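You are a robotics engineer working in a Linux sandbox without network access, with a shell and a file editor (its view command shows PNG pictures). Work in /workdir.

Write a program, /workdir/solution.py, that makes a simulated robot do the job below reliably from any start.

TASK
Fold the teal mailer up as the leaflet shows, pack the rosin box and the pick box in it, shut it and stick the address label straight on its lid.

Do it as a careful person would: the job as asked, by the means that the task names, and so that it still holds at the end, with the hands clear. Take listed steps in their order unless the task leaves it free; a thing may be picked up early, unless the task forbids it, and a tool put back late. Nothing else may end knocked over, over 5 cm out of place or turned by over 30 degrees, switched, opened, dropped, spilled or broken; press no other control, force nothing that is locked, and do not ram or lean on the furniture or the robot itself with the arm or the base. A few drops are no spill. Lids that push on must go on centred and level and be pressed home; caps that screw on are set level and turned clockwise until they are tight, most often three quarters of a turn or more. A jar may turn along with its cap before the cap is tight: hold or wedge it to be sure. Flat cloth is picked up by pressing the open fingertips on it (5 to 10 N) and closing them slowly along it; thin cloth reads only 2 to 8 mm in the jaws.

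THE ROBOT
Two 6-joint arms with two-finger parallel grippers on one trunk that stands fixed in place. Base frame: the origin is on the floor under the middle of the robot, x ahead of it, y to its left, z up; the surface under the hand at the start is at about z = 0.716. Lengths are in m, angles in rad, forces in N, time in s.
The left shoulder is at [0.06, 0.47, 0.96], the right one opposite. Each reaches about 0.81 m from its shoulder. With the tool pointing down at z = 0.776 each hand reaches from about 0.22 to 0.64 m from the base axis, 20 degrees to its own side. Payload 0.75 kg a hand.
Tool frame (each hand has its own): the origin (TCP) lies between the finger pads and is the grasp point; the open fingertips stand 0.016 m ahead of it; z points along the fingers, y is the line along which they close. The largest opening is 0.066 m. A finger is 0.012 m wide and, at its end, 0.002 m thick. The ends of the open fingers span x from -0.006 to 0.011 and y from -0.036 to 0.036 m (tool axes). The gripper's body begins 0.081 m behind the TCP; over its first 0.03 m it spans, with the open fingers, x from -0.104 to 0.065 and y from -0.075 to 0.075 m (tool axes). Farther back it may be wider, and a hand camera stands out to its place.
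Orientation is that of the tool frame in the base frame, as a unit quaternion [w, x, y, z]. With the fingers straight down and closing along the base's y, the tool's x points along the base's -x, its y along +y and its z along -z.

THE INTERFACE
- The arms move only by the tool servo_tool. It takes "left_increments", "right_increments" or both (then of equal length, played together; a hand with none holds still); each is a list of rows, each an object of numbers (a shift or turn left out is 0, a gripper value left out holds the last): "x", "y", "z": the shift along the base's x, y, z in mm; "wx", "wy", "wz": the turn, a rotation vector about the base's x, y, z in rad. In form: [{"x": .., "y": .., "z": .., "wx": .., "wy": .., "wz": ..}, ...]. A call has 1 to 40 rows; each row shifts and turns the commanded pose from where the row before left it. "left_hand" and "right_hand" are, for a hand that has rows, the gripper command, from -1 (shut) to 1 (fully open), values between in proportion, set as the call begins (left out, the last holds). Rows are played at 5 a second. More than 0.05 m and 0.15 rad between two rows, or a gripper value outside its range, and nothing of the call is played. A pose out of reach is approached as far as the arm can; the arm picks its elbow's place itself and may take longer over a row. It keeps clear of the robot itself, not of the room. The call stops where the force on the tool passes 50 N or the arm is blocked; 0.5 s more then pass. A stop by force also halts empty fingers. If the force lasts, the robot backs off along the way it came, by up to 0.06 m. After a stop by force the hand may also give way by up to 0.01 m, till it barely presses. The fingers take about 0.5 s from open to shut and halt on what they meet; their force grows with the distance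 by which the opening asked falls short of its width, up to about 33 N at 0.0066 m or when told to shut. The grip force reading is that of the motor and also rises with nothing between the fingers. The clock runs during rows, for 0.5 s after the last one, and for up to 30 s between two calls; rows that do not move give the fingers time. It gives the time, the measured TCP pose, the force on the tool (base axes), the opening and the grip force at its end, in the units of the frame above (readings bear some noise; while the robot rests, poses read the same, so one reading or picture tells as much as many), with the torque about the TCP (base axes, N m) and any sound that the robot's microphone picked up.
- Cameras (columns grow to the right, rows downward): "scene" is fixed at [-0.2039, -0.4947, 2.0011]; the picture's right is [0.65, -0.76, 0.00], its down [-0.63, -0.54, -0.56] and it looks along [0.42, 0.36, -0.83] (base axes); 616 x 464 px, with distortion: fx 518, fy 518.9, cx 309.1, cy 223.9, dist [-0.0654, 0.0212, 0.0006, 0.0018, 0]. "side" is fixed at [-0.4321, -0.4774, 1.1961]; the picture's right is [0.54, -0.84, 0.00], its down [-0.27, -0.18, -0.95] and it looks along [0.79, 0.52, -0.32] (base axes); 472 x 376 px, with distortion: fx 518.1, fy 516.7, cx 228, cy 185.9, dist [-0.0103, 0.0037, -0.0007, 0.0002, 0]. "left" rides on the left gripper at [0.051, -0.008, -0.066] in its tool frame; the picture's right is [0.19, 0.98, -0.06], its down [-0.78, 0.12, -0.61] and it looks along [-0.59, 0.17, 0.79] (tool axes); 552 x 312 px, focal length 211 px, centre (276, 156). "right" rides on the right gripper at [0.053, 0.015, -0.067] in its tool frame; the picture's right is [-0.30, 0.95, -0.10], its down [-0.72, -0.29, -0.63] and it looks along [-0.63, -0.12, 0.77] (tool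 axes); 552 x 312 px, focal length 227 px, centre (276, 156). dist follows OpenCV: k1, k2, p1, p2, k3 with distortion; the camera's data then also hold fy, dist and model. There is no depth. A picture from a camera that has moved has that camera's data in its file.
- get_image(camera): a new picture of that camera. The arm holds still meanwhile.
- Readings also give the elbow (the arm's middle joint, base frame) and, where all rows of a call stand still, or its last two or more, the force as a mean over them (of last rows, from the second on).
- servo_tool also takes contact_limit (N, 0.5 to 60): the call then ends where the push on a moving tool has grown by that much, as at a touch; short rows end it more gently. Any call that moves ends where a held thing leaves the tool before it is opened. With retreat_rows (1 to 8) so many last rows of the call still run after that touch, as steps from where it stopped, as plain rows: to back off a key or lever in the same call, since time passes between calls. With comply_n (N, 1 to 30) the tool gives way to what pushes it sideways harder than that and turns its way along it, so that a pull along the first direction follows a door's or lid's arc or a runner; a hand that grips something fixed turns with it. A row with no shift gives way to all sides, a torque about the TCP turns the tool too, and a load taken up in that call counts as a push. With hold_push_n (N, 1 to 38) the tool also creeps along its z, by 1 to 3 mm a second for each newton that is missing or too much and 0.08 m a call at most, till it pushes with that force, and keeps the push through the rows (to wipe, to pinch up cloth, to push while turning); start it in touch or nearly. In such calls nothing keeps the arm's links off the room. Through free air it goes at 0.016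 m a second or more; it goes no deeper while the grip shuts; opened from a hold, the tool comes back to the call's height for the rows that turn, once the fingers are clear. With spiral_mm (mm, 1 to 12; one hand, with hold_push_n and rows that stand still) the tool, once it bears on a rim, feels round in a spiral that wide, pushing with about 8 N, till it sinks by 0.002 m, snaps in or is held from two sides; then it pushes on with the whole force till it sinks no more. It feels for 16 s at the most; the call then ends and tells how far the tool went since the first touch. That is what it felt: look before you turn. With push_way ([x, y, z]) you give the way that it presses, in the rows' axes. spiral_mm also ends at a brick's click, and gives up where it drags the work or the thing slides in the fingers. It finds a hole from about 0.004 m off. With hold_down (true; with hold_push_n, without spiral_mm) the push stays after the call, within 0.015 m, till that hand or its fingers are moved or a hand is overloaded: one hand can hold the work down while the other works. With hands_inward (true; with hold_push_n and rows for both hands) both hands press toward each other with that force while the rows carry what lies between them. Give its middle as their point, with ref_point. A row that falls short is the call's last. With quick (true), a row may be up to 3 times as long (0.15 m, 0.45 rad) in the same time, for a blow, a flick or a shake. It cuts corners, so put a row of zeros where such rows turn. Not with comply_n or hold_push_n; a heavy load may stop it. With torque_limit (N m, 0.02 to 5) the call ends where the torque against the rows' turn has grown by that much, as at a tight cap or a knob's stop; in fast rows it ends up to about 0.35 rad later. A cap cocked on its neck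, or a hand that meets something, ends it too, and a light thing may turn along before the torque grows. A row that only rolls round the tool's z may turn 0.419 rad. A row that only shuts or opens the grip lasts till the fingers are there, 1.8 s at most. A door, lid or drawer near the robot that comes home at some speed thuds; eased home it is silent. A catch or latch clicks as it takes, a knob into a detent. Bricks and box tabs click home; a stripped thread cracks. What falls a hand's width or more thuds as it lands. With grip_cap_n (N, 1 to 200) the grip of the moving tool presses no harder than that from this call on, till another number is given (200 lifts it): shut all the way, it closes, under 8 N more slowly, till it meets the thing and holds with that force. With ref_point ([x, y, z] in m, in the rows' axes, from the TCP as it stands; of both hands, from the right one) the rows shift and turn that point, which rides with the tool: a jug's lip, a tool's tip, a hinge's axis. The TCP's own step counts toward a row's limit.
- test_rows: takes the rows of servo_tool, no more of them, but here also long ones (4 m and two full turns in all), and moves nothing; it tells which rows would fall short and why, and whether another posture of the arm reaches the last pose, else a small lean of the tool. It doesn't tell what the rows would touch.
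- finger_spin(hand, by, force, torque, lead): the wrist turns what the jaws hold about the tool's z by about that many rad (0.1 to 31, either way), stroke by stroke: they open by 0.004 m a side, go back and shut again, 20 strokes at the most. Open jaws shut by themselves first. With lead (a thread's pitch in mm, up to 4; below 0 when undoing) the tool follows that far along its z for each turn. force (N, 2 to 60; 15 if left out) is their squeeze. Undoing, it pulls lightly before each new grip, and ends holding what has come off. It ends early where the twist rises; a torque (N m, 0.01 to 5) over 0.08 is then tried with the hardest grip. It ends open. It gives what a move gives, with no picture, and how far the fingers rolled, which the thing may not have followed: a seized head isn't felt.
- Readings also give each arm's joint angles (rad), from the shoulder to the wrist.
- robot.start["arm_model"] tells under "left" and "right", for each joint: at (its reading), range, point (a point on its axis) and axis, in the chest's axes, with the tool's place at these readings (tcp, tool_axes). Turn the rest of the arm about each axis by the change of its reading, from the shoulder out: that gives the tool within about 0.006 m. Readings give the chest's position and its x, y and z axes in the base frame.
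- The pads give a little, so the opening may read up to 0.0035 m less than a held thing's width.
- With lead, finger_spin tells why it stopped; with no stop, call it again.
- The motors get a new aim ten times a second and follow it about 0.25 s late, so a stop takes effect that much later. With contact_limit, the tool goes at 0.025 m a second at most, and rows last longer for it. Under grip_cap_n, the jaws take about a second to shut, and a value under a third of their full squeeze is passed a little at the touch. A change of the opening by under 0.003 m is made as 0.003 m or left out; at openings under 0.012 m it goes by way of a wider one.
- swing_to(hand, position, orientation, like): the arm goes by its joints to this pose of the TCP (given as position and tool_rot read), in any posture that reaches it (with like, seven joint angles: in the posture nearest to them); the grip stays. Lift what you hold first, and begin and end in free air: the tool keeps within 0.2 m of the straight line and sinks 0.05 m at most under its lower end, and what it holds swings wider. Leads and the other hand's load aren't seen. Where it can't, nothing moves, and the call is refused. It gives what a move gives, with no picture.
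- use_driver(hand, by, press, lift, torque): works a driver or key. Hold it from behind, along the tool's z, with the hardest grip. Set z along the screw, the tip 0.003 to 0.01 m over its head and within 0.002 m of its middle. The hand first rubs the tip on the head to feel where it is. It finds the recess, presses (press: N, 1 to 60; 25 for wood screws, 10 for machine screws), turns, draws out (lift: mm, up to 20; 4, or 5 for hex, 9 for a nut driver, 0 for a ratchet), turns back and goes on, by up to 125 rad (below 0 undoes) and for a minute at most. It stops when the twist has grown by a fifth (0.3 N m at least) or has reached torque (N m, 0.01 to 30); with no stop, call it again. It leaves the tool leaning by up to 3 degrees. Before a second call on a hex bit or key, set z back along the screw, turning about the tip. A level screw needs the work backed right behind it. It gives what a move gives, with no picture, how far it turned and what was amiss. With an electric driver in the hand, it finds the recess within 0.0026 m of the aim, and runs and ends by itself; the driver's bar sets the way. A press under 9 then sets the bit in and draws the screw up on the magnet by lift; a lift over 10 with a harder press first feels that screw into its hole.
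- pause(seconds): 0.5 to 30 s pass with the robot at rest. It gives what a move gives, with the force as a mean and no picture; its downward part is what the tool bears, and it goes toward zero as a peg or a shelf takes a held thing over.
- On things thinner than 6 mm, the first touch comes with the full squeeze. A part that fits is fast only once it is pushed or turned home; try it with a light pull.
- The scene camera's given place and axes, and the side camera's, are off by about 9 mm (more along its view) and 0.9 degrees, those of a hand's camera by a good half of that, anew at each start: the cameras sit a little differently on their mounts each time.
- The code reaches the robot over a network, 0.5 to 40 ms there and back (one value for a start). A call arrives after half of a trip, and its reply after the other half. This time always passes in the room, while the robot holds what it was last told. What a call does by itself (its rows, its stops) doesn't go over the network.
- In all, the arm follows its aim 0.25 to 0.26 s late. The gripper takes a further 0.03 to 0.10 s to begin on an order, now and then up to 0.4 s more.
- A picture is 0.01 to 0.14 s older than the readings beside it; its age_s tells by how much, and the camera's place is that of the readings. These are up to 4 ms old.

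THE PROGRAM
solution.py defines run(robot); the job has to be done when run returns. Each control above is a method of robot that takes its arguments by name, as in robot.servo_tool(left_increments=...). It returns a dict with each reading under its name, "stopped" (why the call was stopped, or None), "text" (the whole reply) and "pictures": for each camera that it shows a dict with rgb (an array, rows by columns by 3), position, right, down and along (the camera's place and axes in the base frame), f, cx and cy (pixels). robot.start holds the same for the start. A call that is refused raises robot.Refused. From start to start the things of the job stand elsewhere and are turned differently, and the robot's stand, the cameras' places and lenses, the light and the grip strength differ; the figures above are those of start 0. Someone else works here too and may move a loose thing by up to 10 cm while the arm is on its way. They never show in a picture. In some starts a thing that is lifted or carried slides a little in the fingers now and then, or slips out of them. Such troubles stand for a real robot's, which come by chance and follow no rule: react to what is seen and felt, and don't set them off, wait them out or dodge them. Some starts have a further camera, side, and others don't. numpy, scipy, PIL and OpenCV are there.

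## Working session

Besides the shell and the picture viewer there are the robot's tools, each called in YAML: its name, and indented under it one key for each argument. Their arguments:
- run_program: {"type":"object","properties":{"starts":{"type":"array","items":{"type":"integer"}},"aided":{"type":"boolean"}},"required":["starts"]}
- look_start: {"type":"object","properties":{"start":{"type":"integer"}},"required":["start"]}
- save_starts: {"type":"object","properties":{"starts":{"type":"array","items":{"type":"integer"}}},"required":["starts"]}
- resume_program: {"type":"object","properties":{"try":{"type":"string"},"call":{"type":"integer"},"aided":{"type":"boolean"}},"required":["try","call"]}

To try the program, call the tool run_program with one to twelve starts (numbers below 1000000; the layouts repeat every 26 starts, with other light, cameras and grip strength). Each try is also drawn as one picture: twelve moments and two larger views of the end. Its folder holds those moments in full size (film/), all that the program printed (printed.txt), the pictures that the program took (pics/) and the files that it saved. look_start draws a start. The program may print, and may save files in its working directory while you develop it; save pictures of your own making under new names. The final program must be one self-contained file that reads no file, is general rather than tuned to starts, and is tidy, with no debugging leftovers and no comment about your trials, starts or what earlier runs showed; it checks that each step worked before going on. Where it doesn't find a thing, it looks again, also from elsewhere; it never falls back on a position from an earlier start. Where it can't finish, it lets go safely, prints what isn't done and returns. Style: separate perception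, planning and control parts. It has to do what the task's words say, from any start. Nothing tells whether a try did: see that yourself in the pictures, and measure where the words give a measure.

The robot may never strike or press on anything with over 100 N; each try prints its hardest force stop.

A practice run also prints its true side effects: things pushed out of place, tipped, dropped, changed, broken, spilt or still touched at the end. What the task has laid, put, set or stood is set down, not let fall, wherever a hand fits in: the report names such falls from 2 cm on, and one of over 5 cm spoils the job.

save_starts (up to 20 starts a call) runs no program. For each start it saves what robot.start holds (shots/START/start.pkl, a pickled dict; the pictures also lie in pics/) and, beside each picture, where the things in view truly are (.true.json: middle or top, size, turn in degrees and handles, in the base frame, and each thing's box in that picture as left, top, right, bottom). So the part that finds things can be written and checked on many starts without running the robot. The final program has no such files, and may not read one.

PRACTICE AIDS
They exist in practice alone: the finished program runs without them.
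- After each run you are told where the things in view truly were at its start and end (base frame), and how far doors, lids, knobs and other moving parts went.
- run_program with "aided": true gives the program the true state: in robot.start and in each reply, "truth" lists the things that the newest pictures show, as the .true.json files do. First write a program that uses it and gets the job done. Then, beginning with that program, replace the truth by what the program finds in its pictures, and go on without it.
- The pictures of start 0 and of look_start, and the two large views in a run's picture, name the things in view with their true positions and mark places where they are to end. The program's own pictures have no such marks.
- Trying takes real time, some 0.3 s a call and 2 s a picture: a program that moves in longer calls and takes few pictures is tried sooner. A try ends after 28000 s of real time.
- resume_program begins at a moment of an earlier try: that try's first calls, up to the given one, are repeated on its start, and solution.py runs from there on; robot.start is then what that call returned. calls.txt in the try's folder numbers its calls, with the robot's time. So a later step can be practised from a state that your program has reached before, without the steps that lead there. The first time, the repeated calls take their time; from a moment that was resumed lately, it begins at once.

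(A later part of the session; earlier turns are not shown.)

run_program:
  starts: [2,6,13,7,23,3]
  aided: true

```text
start 2: the program ran to its end; ended at 955 s after 568 calls; force stops 0; side effects: none; picture: runs/059_start2/film.png
truly, at the start (base frame, m): teal mailer middle [0.346, -0.091, 0.73], turned -128.0 degrees; rosin box middle [0.319, 0.278, 0.74], turned -120.0 degrees; teal mailer inside top [0.349, -0.094, 0.732], turned -128.0 degrees; pick box middle [0.414, 0.218, 0.738], turned -131.0 degrees; address label middle [0.234, -0.382, 0.804], turned -88.0 degrees; teal mailer right back ear middle [0.342, -0.233, 0.73], turned to 0.0 degrees (shut 90.0, open 0.0); teal mailer right lid wing middle [0.415, -0.278, 0.73], turned to 0.0 degrees (shut 90.0, open 0.0); teal mailer right outer wall middle [0.269, -0.19, 0.73], turned to -0.0 degrees (shut 90.0, open 0.0); teal mailer back wall middle [0.413, -0.144, 0.73], turned to -0.0 degrees (shut 90.0, open 0.0); teal mailer right wall top middle [0.248, -0.217, 0.73], turned to 0.0 degrees (shut 90.0, open 0.0); label feeder middle [0.274, -0.38, 0.766], turned -88.0 degrees; teal mailer lid middle [0.48, -0.195, 0.73], turned to -0.0 degrees (shut 90.0, open 0.0); teal mailer right inner wall middle [0.227, -0.244, 0.73], turned to 0.0 degrees (shut 90.0, open 0.0); teal mailer left front ear middle [0.35, 0.05, 0.73], turned to -0.0 degrees (shut 90.0, open 0.0); teal mailer front wall middle [0.279, -0.039, 0.73], turned to 0.0 degrees (shut 90.0, open 0.0); teal mailer right front ear middle [0.21, -0.129, 0.73], turned to -0.0 degrees (shut 90.0, open 0.0)
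truly, at the end (base frame, m): teal mailer middle [0.376, 0.006, 0.73], turned -85.0 degrees; rosin box middle [0.287, 0.345, 0.74], turned -119.0 degrees; teal mailer inside top [0.38, 0.006, 0.732], turned -85.0 degrees; pick box middle [0.396, 0.392, 0.738], turned -131.0 degrees; address label middle [0.234, -0.382, 0.804], turned -88.0 degrees; teal mailer left inner wall middle [0.358, 0.199, 0.731], turned to 0.1 degrees (shut 90.0, open 0.0); teal mailer right inner wall middle [0.394, -0.188, 0.731], turned to 0.9 degrees (shut 90.0, open 0.0); teal mailer left lid wing middle [0.434, 0.117, 0.845], turned to -1.3 degrees (shut 90.0, open 0.0); teal mailer left wall top middle [0.361, 0.165, 0.73], turned to 1.0 degrees (shut 90.0, open 0.0); teal mailer right wall top middle [0.391, -0.154, 0.73], turned to 0.8 degrees (shut 90.0, open 0.0); teal mailer right lid wing middle [0.452, -0.093, 0.845], turned to 0.2 degrees (shut 90.0, open 0.0); teal mailer left front ear middle [0.282, 0.111, 0.731], turned to 1.2 degrees (shut 90.0, open 0.0); teal mailer right front ear middle [0.303, -0.115, 0.731], turned to 1.0 degrees (shut 90.0, open 0.0); label feeder middle [0.274, -0.38, 0.766], turned -88.0 degrees; teal mailer left outer wall middle [0.365, 0.13, 0.73], turned to -0.0 degrees (shut 90.0, open 0.0); teal mailer right outer wall middle [0.387, -0.119, 0.73], turned to 0.0 degrees (shut 90.0, open 0.0)
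truly, parts that move: teal mailer right back ear turns from 90 (shut) to 0 (open) degrees: 0 at the start, -32.6 to 5.6 on the way, -16.2 at the end; teal mailer right lid wing turns from 90 (shut) to 0 (open) degrees: 0 at the start, -1.4 to 1.5 on the way, 0.2 at the end; teal mailer right outer wall turns from 90 (shut) to 0 (open) degrees: -0 at the start, -0 to 4.9 on the way, 0 at the end; teal mailer back wall turns from 90 (shut) to 0 (open) degrees: -0 at the start, -3.1 to 149.8 on the way, 83.2 at the end; teal mailer right wall top turns from 90 (shut) to 0 (open) degrees: 0 at the start, 0 to 2.2 on the way, 0.8 at the end; teal mailer lid turns from 90 (shut) to 0 (open) degrees: -0 at the start, -0.9 to 1.5 on the way, 0.7 at the end; teal mailer right inner wall turns from 90 (shut) to 0 (open) degrees: 0 at the start, 0 to 1.1 on the way, 0.9 at the end; teal mailer left front ear turns from 90 (shut) to 0 (open) degrees: -0 at the start, -0 to 1.3 on the way, 1.2 at the end
Trying again to raise the back wall: the back crease is at 0 degrees.
Trying again to raise the back wall: the finger missed the flap's edge.
Trying again to raise the back wall: the finger missed the flap's edge.
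Trying again to fold the front wall: the front crease is at 15 degrees.
Trying again to fold the front wall: the front crease is at 15 degrees.
Trying again to fold the front wall: the front crease is at 14 degrees.
Trying again to fold the front wall: the front crease is at 14 degrees.

start 6: the program ran to its end; ended at 1206 s after 676 calls; force stops 2, the hardest at 53 N; side effects: kit mailer right side is still touched; kit mailer left side is still touched; picture: runs/059_start6/film.png
truly, at the start (base frame, m): teal mailer middle [0.29, -0.133, 0.719], turned -85.0 degrees; rosin box middle [0.231, 0.133, 0.729], turned -71.0 degrees; teal mailer inside top [0.294, -0.132, 0.721], turned -85.0 degrees; pick box middle [0.398, 0.095, 0.728], turned -173.0 degrees; address label middle [0.273, -0.479, 0.793], turned -59.0 degrees; label feeder middle [0.308, -0.459, 0.755], turned -59.0 degrees; teal mailer right inner wall middle [0.307, -0.326, 0.719], turned to 0.0 degrees (shut 90.0, open 0.0); teal mailer left back ear middle [0.364, -0.012, 0.719], turned to 0.0 degrees (shut 90.0, open 0.0); teal mailer left inner wall middle [0.273, 0.061, 0.719], turned to 0.0 degrees (shut 90.0, open 0.0); teal mailer left wall top middle [0.276, 0.027, 0.719], turned to 0.0 degrees (shut 90.0, open 0.0); teal mailer left outer wall middle [0.279, -0.008, 0.719], turned to -0.0 degrees (shut 90.0, open 0.0); teal mailer right wall top middle [0.304, -0.292, 0.719], turned to 0.0 degrees (shut 90.0, open 0.0); teal mailer right back ear middle [0.384, -0.238, 0.719], turned to 0.0 degrees (shut 90.0, open 0.0); teal mailer left lid wing middle [0.45, -0.013, 0.719], turned to 0.0 degrees (shut 90.0, open 0.0); teal mailer right lid wing middle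 [0.468, -0.222, 0.719], turned to 0.0 degrees (shut 90.0, open 0.0); teal mailer right outer wall middle [0.301, -0.257, 0.719], turned to -0.0 degrees (shut 90.0, open 0.0)
truly, at the end (base frame, m): teal mailer middle [0.378, -0.014, 0.759], turned -92.0 degrees; rosin box middle [0.32, 0.392, 0.729], turned -32.0 degrees; teal mailer inside top [0.382, -0.015, 0.76], turned -92.0 degrees; pick box middle [0.288, 0.318, 0.728], turned -172.0 degrees; address label middle [0.273, -0.479, 0.793], turned -59.0 degrees; teal mailer right wall top middle [0.372, -0.165, 0.719], turned to 1.1 degrees (shut 90.0, open 0.0); teal mailer right outer wall middle [0.373, -0.13, 0.719], turned to 24.9 degrees (shut 90.0, open 0.0); teal mailer right inner wall middle [0.37, -0.199, 0.72], turned to -0.0 degrees (shut 90.0, open 0.0); teal mailer left outer wall middle [0.381, 0.056, 0.826], turned to 91.0 degrees (shut 90.0, open 0.0); teal mailer left wall top middle [0.38, 0.039, 0.854], turned to 69.3 degrees (shut 90.0, open 0.0); teal mailer left front ear middle [0.344, 0.052, 0.826], turned to 97.4 degrees (shut 90.0, open 0.0); teal mailer right back ear middle [0.405, -0.108, 0.749], turned to 93.8 degrees (shut 90.0, open 0.0); teal mailer right front ear middle [0.338, -0.107, 0.752], turned to 93.9 degrees (shut 90.0, open 0.0); teal mailer left back ear middle [0.413, 0.045, 0.82], turned to 112.4 degrees (shut 90.0, open 0.0); teal mailer left inner wall middle [0.379, 0.009, 0.838], turned to 24.9 degrees (shut 90.0, open 0.0); teal mailer right lid wing middle [0.429, -0.161, 0.819], turned to 1.1 degrees (shut 90.0, open 0.0)
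truly, parts that move: teal mailer right inner wall turns from 90 (shut) to 0 (open) degrees: 0 at the start, -0.1 to 0 on the way, -0 at the end; teal mailer left back ear turns from 90 (shut) to 0 (open) degrees: 0 at the start, -33 to 166.7 on the way, 112.4 at the end; teal mailer left inner wall turns from 90 (shut) to 0 (open) degrees: 0 at the start, 0 to 119.1 on the way, 24.9 at the end; teal mailer left wall top turns from 90 (shut) to 0 (open) degrees: 0 at the start, -0.1 to 128.9 on the way, 69.3 at the end; teal mailer left outer wall turns from 90 (shut) to 0 (open) degrees: -0 at the start, -0.1 to 91.7 on the way, 91 at the end; teal mailer right wall top turns from 90 (shut) to 0 (open) degrees: 0 at the start, 0 to 1.3 on the way, 1.1 at the end; teal mailer right back ear turns from 90 (shut) to 0 (open) degrees: 0 at the start, -30.2 to 166.6 on the way, 93.8 at the end; teal mailer left lid wing turns from 90 (shut) to 0 (open) degrees: 0 at the start, -1.5 to 0.9 on the way, -0.5 at the end
Trying again to raise the back wall: the flap slipped off the finger.
Trying again to raise the back wall: the flap slipped off the finger.
Trying again to raise the back wall: the flap slipped off the finger.
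Trying again to fold the front wall: a move was cut short.
Trying again to roll the left side wall in: the pick box is not where it was.
Trying again to roll the left side wall in: the pick box is not where it was.
Trying again to roll the left side wall in: the tabs did not click into their slots.
Trying again to roll the left side wall in: the tabs did not click into their slots.

start 13: the program ran to its end; ended at 997 s after 532 calls; force stops 5, the hardest at 59 N; side effects: kit mailer left roll is still touched; picture: runs/059_start13/film.png
truly, at the start (base frame, m): teal mailer middle [0.331, 0.014, 0.727], turned -101.0 degrees; rosin box middle [0.228, 0.272, 0.736], turned -67.0 degrees; teal mailer inside top [0.335, 0.013, 0.729], turned -101.0 degrees; pick box middle [0.398, 0.339, 0.735], turned 32.0 degrees; address label middle [0.462, -0.254, 0.801], turned -101.0 degrees; teal mailer right outer wall middle [0.308, -0.109, 0.727], turned to -0.0 degrees (shut 90.0, open 0.0); teal mailer right wall top middle [0.301, -0.143, 0.727], turned to 0.0 degrees (shut 90.0, open 0.0); teal mailer right back ear middle [0.393, -0.113, 0.727], turned to 0.0 degrees (shut 90.0, open 0.0); teal mailer right inner wall middle [0.295, -0.177, 0.727], turned to 0.0 degrees (shut 90.0, open 0.0); teal mailer right front ear middle [0.227, -0.082, 0.727], turned to -0.0 degrees (shut 90.0, open 0.0); teal mailer back wall middle [0.415, -0.002, 0.727], turned to -0.0 degrees (shut 90.0, open 0.0); teal mailer right lid wing middle [0.478, -0.12, 0.727], turned to 0.0 degrees (shut 90.0, open 0.0); teal mailer front wall middle [0.247, 0.03, 0.727], turned to 0.0 degrees (shut 90.0, open 0.0); teal mailer lid middle [0.497, -0.017, 0.727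], turned to -0.0 degrees (shut 90.0, open 0.0); label feeder middle [0.502, -0.262, 0.763], turned -101.0 degrees; teal mailer left inner wall middle [0.366, 0.205, 0.727], turned to 0.0 degrees (shut 90.0, open 0.0)
truly, at the end (base frame, m): teal mailer middle [0.371, 0.048, 0.727], turned -93.0 degrees; rosin box middle [0.228, 0.272, 0.736], turned -67.0 degrees; teal mailer inside top [0.375, 0.047, 0.729], turned -93.0 degrees; pick box middle [0.392, 0.428, 0.735], turned 32.0 degrees; address label middle [0.462, -0.254, 0.801], turned -101.0 degrees; teal mailer left wall top middle [0.375, 0.137, 0.79], turned to 94.3 degrees (shut 90.0, open 0.0); teal mailer left front ear middle [0.344, 0.139, 0.758], turned to 89.9 degrees (shut 90.0, open 0.0); teal mailer left inner wall middle [0.375, 0.134, 0.759], turned to 86.1 degrees (shut 90.0, open 0.0); teal mailer left outer wall middle [0.375, 0.141, 0.759], turned to 90.2 degrees (shut 90.0, open 0.0); teal mailer right inner wall middle [0.361, -0.145, 0.736], turned to 16.5 degrees (shut 90.0, open 0.0); teal mailer right wall top middle [0.363, -0.112, 0.727], turned to -0.0 degrees (shut 90.0, open 0.0); teal mailer left lid wing middle [0.432, 0.15, 0.843], turned to 0.7 degrees (shut 90.0, open 0.0); teal mailer front wall middle [0.316, 0.05, 0.758], turned to 87.9 degrees (shut 90.0, open 0.0); teal mailer right outer wall middle [0.365, -0.077, 0.727], turned to 0.0 degrees (shut 90.0, open 0.0); teal mailer back wall middle [0.425, 0.045, 0.759], turned to 88.6 degrees (shut 90.0, open 0.0); teal mailer lid middle [0.427, 0.045, 0.843], turned to 0.2 degrees (shut 90.0, open 0.0)
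truly, parts that move: teal mailer right outer wall turns from 90 (shut) to 0 (open) degrees: -0 at the start, -0.1 to 2.5 on the way, 0 at the end; teal mailer right wall top turns from 90 (shut) to 0 (open) degrees: 0 at the start, -4.5 to 2.2 on the way, -0 at the end; teal mailer right back ear turns from 90 (shut) to 0 (open) degrees: 0 at the start, -35.1 to 165.5 on the way, 93.7 at the end; teal mailer right inner wall turns from 90 (shut) to 0 (open) degrees: 0 at the start, -0.1 to 38.2 on the way, 16.5 at the end; teal mailer right front ear turns from 90 (shut) to 0 (open) degrees: -0 at the start, -17.2 to 164.9 on the way, 92.8 at the end; teal mailer back wall turns from 90 (shut) to 0 (open) degrees: -0 at the start, -0 to 149.8 on the way, 88.6 at the end; teal mailer right lid wing turns from 90 (shut) to 0 (open) degrees: 0 at the start, -0.3 to 1.2 on the way, 1.2 at the end; teal mailer front wall turns from 90 (shut) to 0 (open) degrees: 0 at the start, 0 to 144.5 on the way, 87.9 at the end
Trying again to roll the right side wall in: a move was cut short.
Trying again to roll the right side wall in: a move was cut short.
Trying again to roll the right side wall in: a move was cut short.
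Trying again to roll the right side wall in: a move was cut short.

start 7: the program ran to its end; ended at 1085 s after 612 calls; force stops 10, the hardest at 63 N; side effects: kit mailer left roll is still touched; picture: runs/059_start7/film.png
truly, at the start (base frame, m): teal mailer middle [0.283, -0.007, 0.722], turned -63.0 degrees; rosin box middle [0.273, 0.249, 0.731], turned -117.0 degrees; teal mailer inside top [0.287, -0.005, 0.724], turned -63.0 degrees; pick box middle [0.363, 0.273, 0.731], turned -54.0 degrees; address label middle [0.373, -0.358, 0.796], turned -94.0 degrees; teal mailer left lid wing middle [0.386, 0.164, 0.722], turned to 0.0 degrees (shut 90.0, open 0.0); teal mailer left back ear middle [0.306, 0.133, 0.722], turned to 0.0 degrees (shut 90.0, open 0.0); teal mailer right outer wall middle [0.34, -0.118, 0.722], turned to -0.0 degrees (shut 90.0, open 0.0); teal mailer lid middle [0.434, 0.07, 0.722], turned to -0.0 degrees (shut 90.0, open 0.0); teal mailer right wall top middle [0.356, -0.149, 0.722], turned to 0.0 degrees (shut 90.0, open 0.0); teal mailer right inner wall middle [0.372, -0.18, 0.722], turned to 0.0 degrees (shut 90.0, open 0.0); teal mailer right front ear middle [0.26, -0.147, 0.722], turned to -0.0 degrees (shut 90.0, open 0.0); teal mailer tuck flap middle [0.505, 0.107, 0.722], turned to -0.0 degrees (shut 90.0, open 0.0); teal mailer right back ear middle [0.41, -0.07, 0.722], turned to 0.0 degrees (shut 90.0, open 0.0); teal mailer back wall middle [0.359, 0.032, 0.722], turned to -0.0 degrees (shut 90.0, open 0.0); teal mailer left outer wall middle [0.226, 0.104, 0.722], turned to -0.0 degrees (shut 90.0, open 0.0)
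truly, at the end (base frame, m): teal mailer middle [0.353, 0.007, 0.722], turned -91.0 degrees; rosin box middle [0.254, 0.376, 0.731], turned -118.0 degrees; teal mailer inside top [0.357, 0.007, 0.724], turned -91.0 degrees; pick box middle [0.366, 0.411, 0.731], turned -13.0 degrees; address label middle [0.373, -0.358, 0.796], turned -94.0 degrees; teal mailer left wall top middle [0.354, 0.096, 0.785], turned to 94.3 degrees (shut 90.0, open 0.0); teal mailer left inner wall middle [0.354, 0.093, 0.754], turned to 86.1 degrees (shut 90.0, open 0.0); teal mailer left outer wall middle [0.354, 0.1, 0.754], turned to 90.4 degrees (shut 90.0, open 0.0); teal mailer left front ear middle [0.323, 0.097, 0.753], turned to 90.0 degrees (shut 90.0, open 0.0); teal mailer right inner wall middle [0.349, -0.186, 0.731], turned to 17.3 degrees (shut 90.0, open 0.0); teal mailer right wall top middle [0.35, -0.153, 0.722], turned to 0.0 degrees (shut 90.0, open 0.0); teal mailer left lid wing middle [0.411, 0.111, 0.838], turned to 0.7 degrees (shut 90.0, open 0.0); teal mailer right outer wall middle [0.35, -0.118, 0.722], turned to 0.0 degrees (shut 90.0, open 0.0); teal mailer front wall middle [0.298, 0.008, 0.753], turned to 88.1 degrees (shut 90.0, open 0.0); teal mailer back wall middle [0.408, 0.006, 0.754], turned to 88.3 degrees (shut 90.0, open 0.0); teal mailer lid middle [0.41, 0.006, 0.838], turned to 0.3 degrees (shut 90.0, open 0.0)
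truly, parts that move: teal mailer left lid wing turns from 90 (shut) to 0 (open) degrees: 0 at the start, -1.4 to 0.7 on the way, 0.7 at the end; teal mailer left back ear turns from 90 (shut) to 0 (open) degrees: 0 at the start, -33.5 to 167.6 on the way, 89.5 at the end; teal mailer right outer wall turns from 90 (shut) to 0 (open) degrees: -0 at the start, -0.1 to 1.1 on the way, 0 at the end; teal mailer lid turns from 90 (shut) to 0 (open) degrees: -0 at the start, -1.9 to 1 on the way, 0.3 at the end; teal mailer right wall top turns from 90 (shut) to 0 (open) degrees: 0 at the start, -0.4 to 1.4 on the way, 0 at the end; teal mailer right inner wall turns from 90 (shut) to 0 (open) degrees: 0 at the start, -0.1 to 39 on the way, 17.3 at the end; teal mailer right front ear turns from 90 (shut) to 0 (open) degrees: -0 at the start, -44.3 to 165.2 on the way, 93.6 at the end; teal mailer tuck flap turns from 90 (shut) to 0 (open) degrees: -0 at the start, -0 to -0 on the way, 0 at the end
Trying again to fold the back wall: a move was cut short.
Trying again to fold the back wall: a move was cut short.
Trying again to roll the left side wall in: a move was cut short.
Trying again to roll the right side wall in: a move was cut short.
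Trying again to roll the right side wall in: a move was cut short.
Trying again to roll the right side wall in: a move was cut short.
Trying again to roll the right side wall in: a move was cut short.

start 23: the program ran to its end; ended at 1008 s after 547 calls; force stops 6, the hardest at 57 N; side effects: kit mailer right inner is still touched; kit mailer front is still touched; picture: runs/059_start23/film.png
truly, at the start (base frame, m): teal mailer middle [0.343, 0.006, 0.727], turned -114.0 degrees; rosin box middle [0.415, 0.316, 0.736], turned -117.0 degrees; teal mailer inside top [0.346, 0.005, 0.728], turned -114.0 degrees; pick box middle [0.513, 0.281, 0.735], turned 27.0 degrees; address label middle [0.234, -0.259, 0.801], turned -119.0 degrees; teal mailer left inner wall middle [0.421, 0.184, 0.727], turned to 0.0 degrees (shut 90.0, open 0.0); teal mailer left front ear middle [0.312, 0.145, 0.727], turned to -0.0 degrees (shut 90.0, open 0.0); teal mailer left wall top middle [0.407, 0.153, 0.727], turned to 0.0 degrees (shut 90.0, open 0.0); teal mailer left outer wall middle [0.393, 0.121, 0.727], turned to -0.0 degrees (shut 90.0, open 0.0); teal mailer right outer wall middle [0.292, -0.108, 0.727], turned to -0.0 degrees (shut 90.0, open 0.0); teal mailer right front ear middle [0.22, -0.064, 0.727], turned to -0.0 degrees (shut 90.0, open 0.0); teal mailer front wall middle [0.265, 0.041, 0.727], turned to 0.0 degrees (shut 90.0, open 0.0); teal mailer right wall top middle [0.278, -0.14, 0.727], turned to 0.0 degrees (shut 90.0, open 0.0); teal mailer right back ear middle [0.374, -0.132, 0.727], turned to 0.0 degrees (shut 90.0, open 0.0); teal mailer right inner wall middle [0.264, -0.171, 0.727], turned to 0.0 degrees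 (shut 90.0, open 0.0); teal mailer back wall middle [0.421, -0.028, 0.727], turned to -0.0 degrees (shut 90.0, open 0.0)
truly, at the end (base frame, m): teal mailer middle [0.428, 0.04, 0.727], turned -88.0 degrees; rosin box middle [0.41, 0.378, 0.736], turned -117.0 degrees; teal mailer inside top [0.432, 0.04, 0.728], turned -88.0 degrees; pick box middle [0.555, 0.344, 0.735], turned 26.0 degrees; address label middle [0.234, -0.259, 0.801], turned -119.0 degrees; teal mailer right inner wall middle [0.431, -0.049, 0.789], turned to 60.4 degrees (shut 90.0, open 0.0); teal mailer left inner wall middle [0.426, 0.127, 0.759], turned to 86.2 degrees (shut 90.0, open 0.0); teal mailer left outer wall middle [0.425, 0.134, 0.759], turned to 89.6 degrees (shut 90.0, open 0.0); teal mailer left wall top middle [0.425, 0.13, 0.79], turned to 93.1 degrees (shut 90.0, open 0.0); teal mailer right front ear middle [0.391, -0.033, 0.757], turned to 139.3 degrees (shut 90.0, open 0.0); teal mailer right wall top middle [0.431, -0.081, 0.786], turned to 56.8 degrees (shut 90.0, open 0.0); teal mailer front wall middle [0.374, 0.039, 0.758], turned to 89.5 degrees (shut 90.0, open 0.0); teal mailer left back ear middle [0.456, 0.131, 0.757], turned to 89.5 degrees (shut 90.0, open 0.0); teal mailer right outer wall middle [0.431, -0.068, 0.755], turned to 61.6 degrees (shut 90.0, open 0.0); teal mailer right back ear middle [0.469, -0.03, 0.757], turned to 141.1 degrees (shut 90.0, open 0.0); teal mailer right lid wing middle [0.486, -0.063, 0.843], turned to -1.4 degrees (shut 90.0, open 0.0)
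truly, parts that move: teal mailer left inner wall turns from 90 (shut) to 0 (open) degrees: 0 at the start, -0.1 to 116.7 on the way, 86.2 at the end; teal mailer left front ear turns from 90 (shut) to 0 (open) degrees: -0 at the start, -28.6 to 167.1 on the way, 89.7 at the end; teal mailer left wall top turns from 90 (shut) to 0 (open) degrees: 0 at the start, -0.1 to 95 on the way, 93.1 at the end; teal mailer left outer wall turns from 90 (shut) to 0 (open) degrees: -0 at the start, -0.1 to 91.6 on the way, 89.6 at the end; teal mailer right outer wall turns from 90 (shut) to 0 (open) degrees: -0 at the start, -0.1 to 90.5 on the way, 61.6 at the end; teal mailer right front ear turns from 90 (shut) to 0 (open) degrees: -0 at the start, -28.6 to 166 on the way, 139.3 at the end; teal mailer front wall turns from 90 (shut) to 0 (open) degrees: 0 at the start, 0 to 148.9 on the way, 89.5 at the end; teal mailer right wall top turns from 90 (shut) to 0 (open) degrees: 0 at the start, -0.6 to 98.3 on the way, 56.8 at the end
Trying again to raise the back wall: the pick box is not where it was.
Trying again to roll the right side wall in: a move was cut short.
Trying again to roll the right side wall in: a move was cut short.
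Trying again to roll the right side wall in: a move was cut short.
Trying again to roll the right side wall in: a move was cut short.

start 3: the program ran to its end; ended at 622 s after 372 calls; force stops 0; side effects: none; picture: runs/059_start3/film.png
truly, at the start (base frame, m): teal mailer middle [0.329, -0.173, 0.724], turned -88.0 degrees; rosin box middle [0.344, 0.181, 0.733], turned -124.0 degrees; teal mailer inside top [0.333, -0.173, 0.726], turned -88.0 degrees; pick box middle [0.439, 0.17, 0.732], turned 140.0 degrees; address label middle [0.272, -0.466, 0.798], turned -111.0 degrees; teal mailer right back ear middle [0.417, -0.284, 0.724], turned to 0.0 degrees (shut 90.0, open 0.0); teal mailer right outer wall middle [0.334, -0.298, 0.724], turned to -0.0 degrees (shut 90.0, open 0.0); teal mailer right wall top middle [0.335, -0.333, 0.724], turned to 0.0 degrees (shut 90.0, open 0.0); teal mailer right lid wing middle [0.502, -0.272, 0.724], turned to 0.0 degrees (shut 90.0, open 0.0); teal mailer left inner wall middle [0.322, 0.021, 0.724], turned to 0.0 degrees (shut 90.0, open 0.0); teal mailer right inner wall middle [0.336, -0.367, 0.724], turned to 0.0 degrees (shut 90.0, open 0.0); teal mailer back wall middle [0.415, -0.17, 0.724], turned to -0.0 degrees (shut 90.0, open 0.0); teal mailer left wall top middle [0.323, -0.014, 0.724], turned to 0.0 degrees (shut 90.0, open 0.0); teal mailer left outer wall middle [0.324, -0.049, 0.724], turned to -0.0 degrees (shut 90.0, open 0.0); teal mailer lid middle [0.498, -0.167, 0.724], turned to -0.0 degrees (shut 90.0, open 0.0); teal mailer right front ear middle [0.249, -0.29, 0.724], turned to -0.0 degrees (shut 90.0, open 0.0)
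truly, at the end (base frame, m): teal mailer middle [0.378, 0.002, 0.724], turned -89.0 degrees; rosin box middle [0.33, 0.364, 0.733], turned -84.0 degrees; teal mailer inside top [0.382, 0.002, 0.726], turned -89.0 degrees; pick box middle [0.43, 0.364, 0.732], turned 140.0 degrees; address label middle [0.272, -0.466, 0.798], turned -111.0 degrees; teal mailer left inner wall middle [0.377, 0.196, 0.726], turned to 1.2 degrees (shut 90.0, open 0.0); teal mailer right inner wall middle [0.38, -0.192, 0.725], turned to 0.0 degrees (shut 90.0, open 0.0); teal mailer right lid wing middle [0.435, -0.103, 0.84], turned to -1.3 degrees (shut 90.0, open 0.0); teal mailer left lid wing middle [0.432, 0.108, 0.84], turned to 1.4 degrees (shut 90.0, open 0.0); teal mailer right wall top middle [0.38, -0.158, 0.724], turned to 1.3 degrees (shut 90.0, open 0.0); teal mailer left wall top middle [0.377, 0.162, 0.724], turned to 1.2 degrees (shut 90.0, open 0.0); teal mailer right front ear middle [0.295, -0.113, 0.725], turned to 1.3 degrees (shut 90.0, open 0.0); teal mailer left front ear middle [0.293, 0.115, 0.724], turned to 0.1 degrees (shut 90.0, open 0.0); teal mailer right outer wall middle [0.379, -0.123, 0.724], turned to -0.0 degrees (shut 90.0, open 0.0); teal mailer left outer wall middle [0.377, 0.127, 0.724], turned to 0.0 degrees (shut 90.0, open 0.0); teal mailer right back ear middle [0.441, -0.11, 0.754], turned to -17.0 degrees (shut 90.0, open 0.0)
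truly, parts that move: teal mailer right back ear turns from 90 (shut) to 0 (open) degrees: 0 at the start, -33.8 to 0 on the way, -17 at the end; teal mailer right outer wall turns from 90 (shut) to 0 (open) degrees: -0 at the start, -0.1 to -0 on the way, -0 at the end; teal mailer right wall top turns from 90 (shut) to 0 (open) degrees: 0 at the start, 0 to 1.4 on the way, 1.3 at the end; teal mailer right lid wing turns from 90 (shut) to 0 (open) degrees: 0 at the start, -1.4 to 0 on the way, -1.3 at the end; teal mailer left inner wall turns from 90 (shut) to 0 (open) degrees: 0 at the start, 0 to 1.3 on the way, 1.2 at the end; teal mailer right inner wall turns from 90 (shut) to 0 (open) degrees: 0 at the start, 0 to 0 on the way, 0 at the end; teal mailer back wall turns from 90 (shut) to 0 (open) degrees: -0 at the start, -0 to 149.5 on the way, 88.7 at the end; teal mailer left wall top turns from 90 (shut) to 0 (open) degrees: 0 at the start, 0 to 1.3 on the way, 1.2 at the end
Trying again to fold the front wall: the front crease is at 29 degrees.
Trying again to fold the front wall: the front crease is at 28 degrees.
Trying again to fold the front wall: the front crease is at 28 degrees.
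Trying again to fold the front wall: the front crease is at 27 degrees.
```

```bash
cd /workdir; cat > dev/sum.sh <<'EOF'
#!/bin/bash
# sum.sh [run number] : troubles and end state of each try of a batch
cd /workdir; R=${1:-$(ls runs | tail -1 | cut -c1-3)}
for d in runs/${R}_*; do echo "== $d $(grep -c '^# [0-9]* \(drag\|carry\)' $d/log.txt) slides; last $(grep '^#' $d/log.txt | tail -1)"; grep -E "TROUBLE|WRONG|EXC|passed its limit|blocked|out of reach" $d/log.txt | grep -v "swing tour\|inspect recover" | sed 's/|.*stopped in/ stopped in/; s/(the readings.*//' | cut -c1-140 | head -${HEAD:-8}; done
EOF
chmod +x dev/sum.sh; dev/sum.sh
```

```text
== runs/059_start13 5 slides; last # 511 fold_side right
324 L -71,-13,68  stopped in row 3 (left hand): the force on the tool passed its limit at 57 N 
TROUBLE 325 a move was cut short < hold roll_side
373 L -72,-13,68  stopped in row 3 (left hand): the force on the tool passed its limit at 58 N 
TROUBLE 374 a move was cut short < hold roll_side
421 L -71,-12,68  stopped in row 3 (left hand): the force on the tool passed its limit at 58 N 
TROUBLE 422 a move was cut short < hold roll_side
480 L -72,-13,68  stopped in row 3 (left hand): the force on the tool passed its limit at 58 N 
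TROUBLE 481 a move was cut short < hold roll_side
== runs/059_start2 4 slides; last # 548 fold_front_wall right
TROUBLE 157 the back crease is at 0 degrees < inspect do_next_step
TROUBLE 197 the finger missed the flap's edge < pinch_up raise_back_wall
TROUBLE 237 the finger missed the flap's edge < pinch_up raise_back_wall
  WRONG front 14 is 0
  WRONG front 13 is 0
  WRONG front 15 is 0
TROUBLE 368 the front crease is at 15 degrees < inspect do_next_step
  WRONG front 15 is 0
== runs/059_start23 4 slides; last # 544 drag 415,20/-90
TROUBLE 61 the pick box is not where it was < take_box clear_boxes
358 L -71,-13,67  stopped in row 3 (left hand): the force on the tool passed its limit at 55 N 
TROUBLE 359 a move was cut short < hold roll_side
406 L -72,-12,67  stopped in row 3 (left hand): the force on the tool passed its limit at 56 N 
TROUBLE 407 a move was cut short < hold roll_side
454 L -71,-12,67  stopped in row 3 (left hand): the force on the tool passed its limit at 57 N 
TROUBLE 455 a move was cut short < hold roll_side
513 R 62,16,66 e-150,31,-78  stopped in row 2 (left hand): the force on the tool passed its limit at 57 N 
== runs/059_start3 1 slides; last # 352 fold_front_wall left
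  WRONG front 30 is 0
  WRONG front 30 is 0
  WRONG front 30 is 0
  WRONG front 30 is 0
  WRONG front 30 is 0
  WRONG front 29 is 0
TROUBLE 169 the front crease is at 29 degrees < inspect do_next_step
  WRONG front 29 is 0
== runs/059_start6 9 slides; last # 666 fold_side left
TROUBLE 122 the flap slipped off the finger < pinch_up raise_back_wall
TROUBLE 165 the flap slipped off the finger < pinch_up raise_back_wall
TROUBLE 208 the flap slipped off the finger < pinch_up raise_back_wall
  WRONG front 8 is 0
  WRONG front 8 is 0
335 R -7,9,38 e-2,-4,13 w43.5  stopped in row 13 (right hand): the force on the tool passed its limit at 53 N 
TROUBLE 336 a move was cut short < fold_front_wall do_next_step
  WRONG front 87 is 79
== runs/059_start7 5 slides; last # 594 fold_side right
149 L -147,-1,6  stopped in row 3 (left hand): the force on the tool passed its limit at 56 N 
TROUBLE 150 a move was cut short < hold fold_back_wall
191 R 72,10,36 e-106,-103,-58  stopped in row 2 (left hand): the force on the tool passed its limit at 55 N 
TROUBLE 192 a move was cut short < fold_back_wall do_next_step
193 R 73,16,38 e-63,9,-46 w21.7  stopped in row 2 (left hand): the force on the tool passed its limit at 63 N 
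194 L -146,-1,6  stopped in row 3 (left hand): the force on the tool passed its limit at 55 N 
TROUBLE 194 a move was cut short < back_off recover
  WRONG RBE 9 is -25
```

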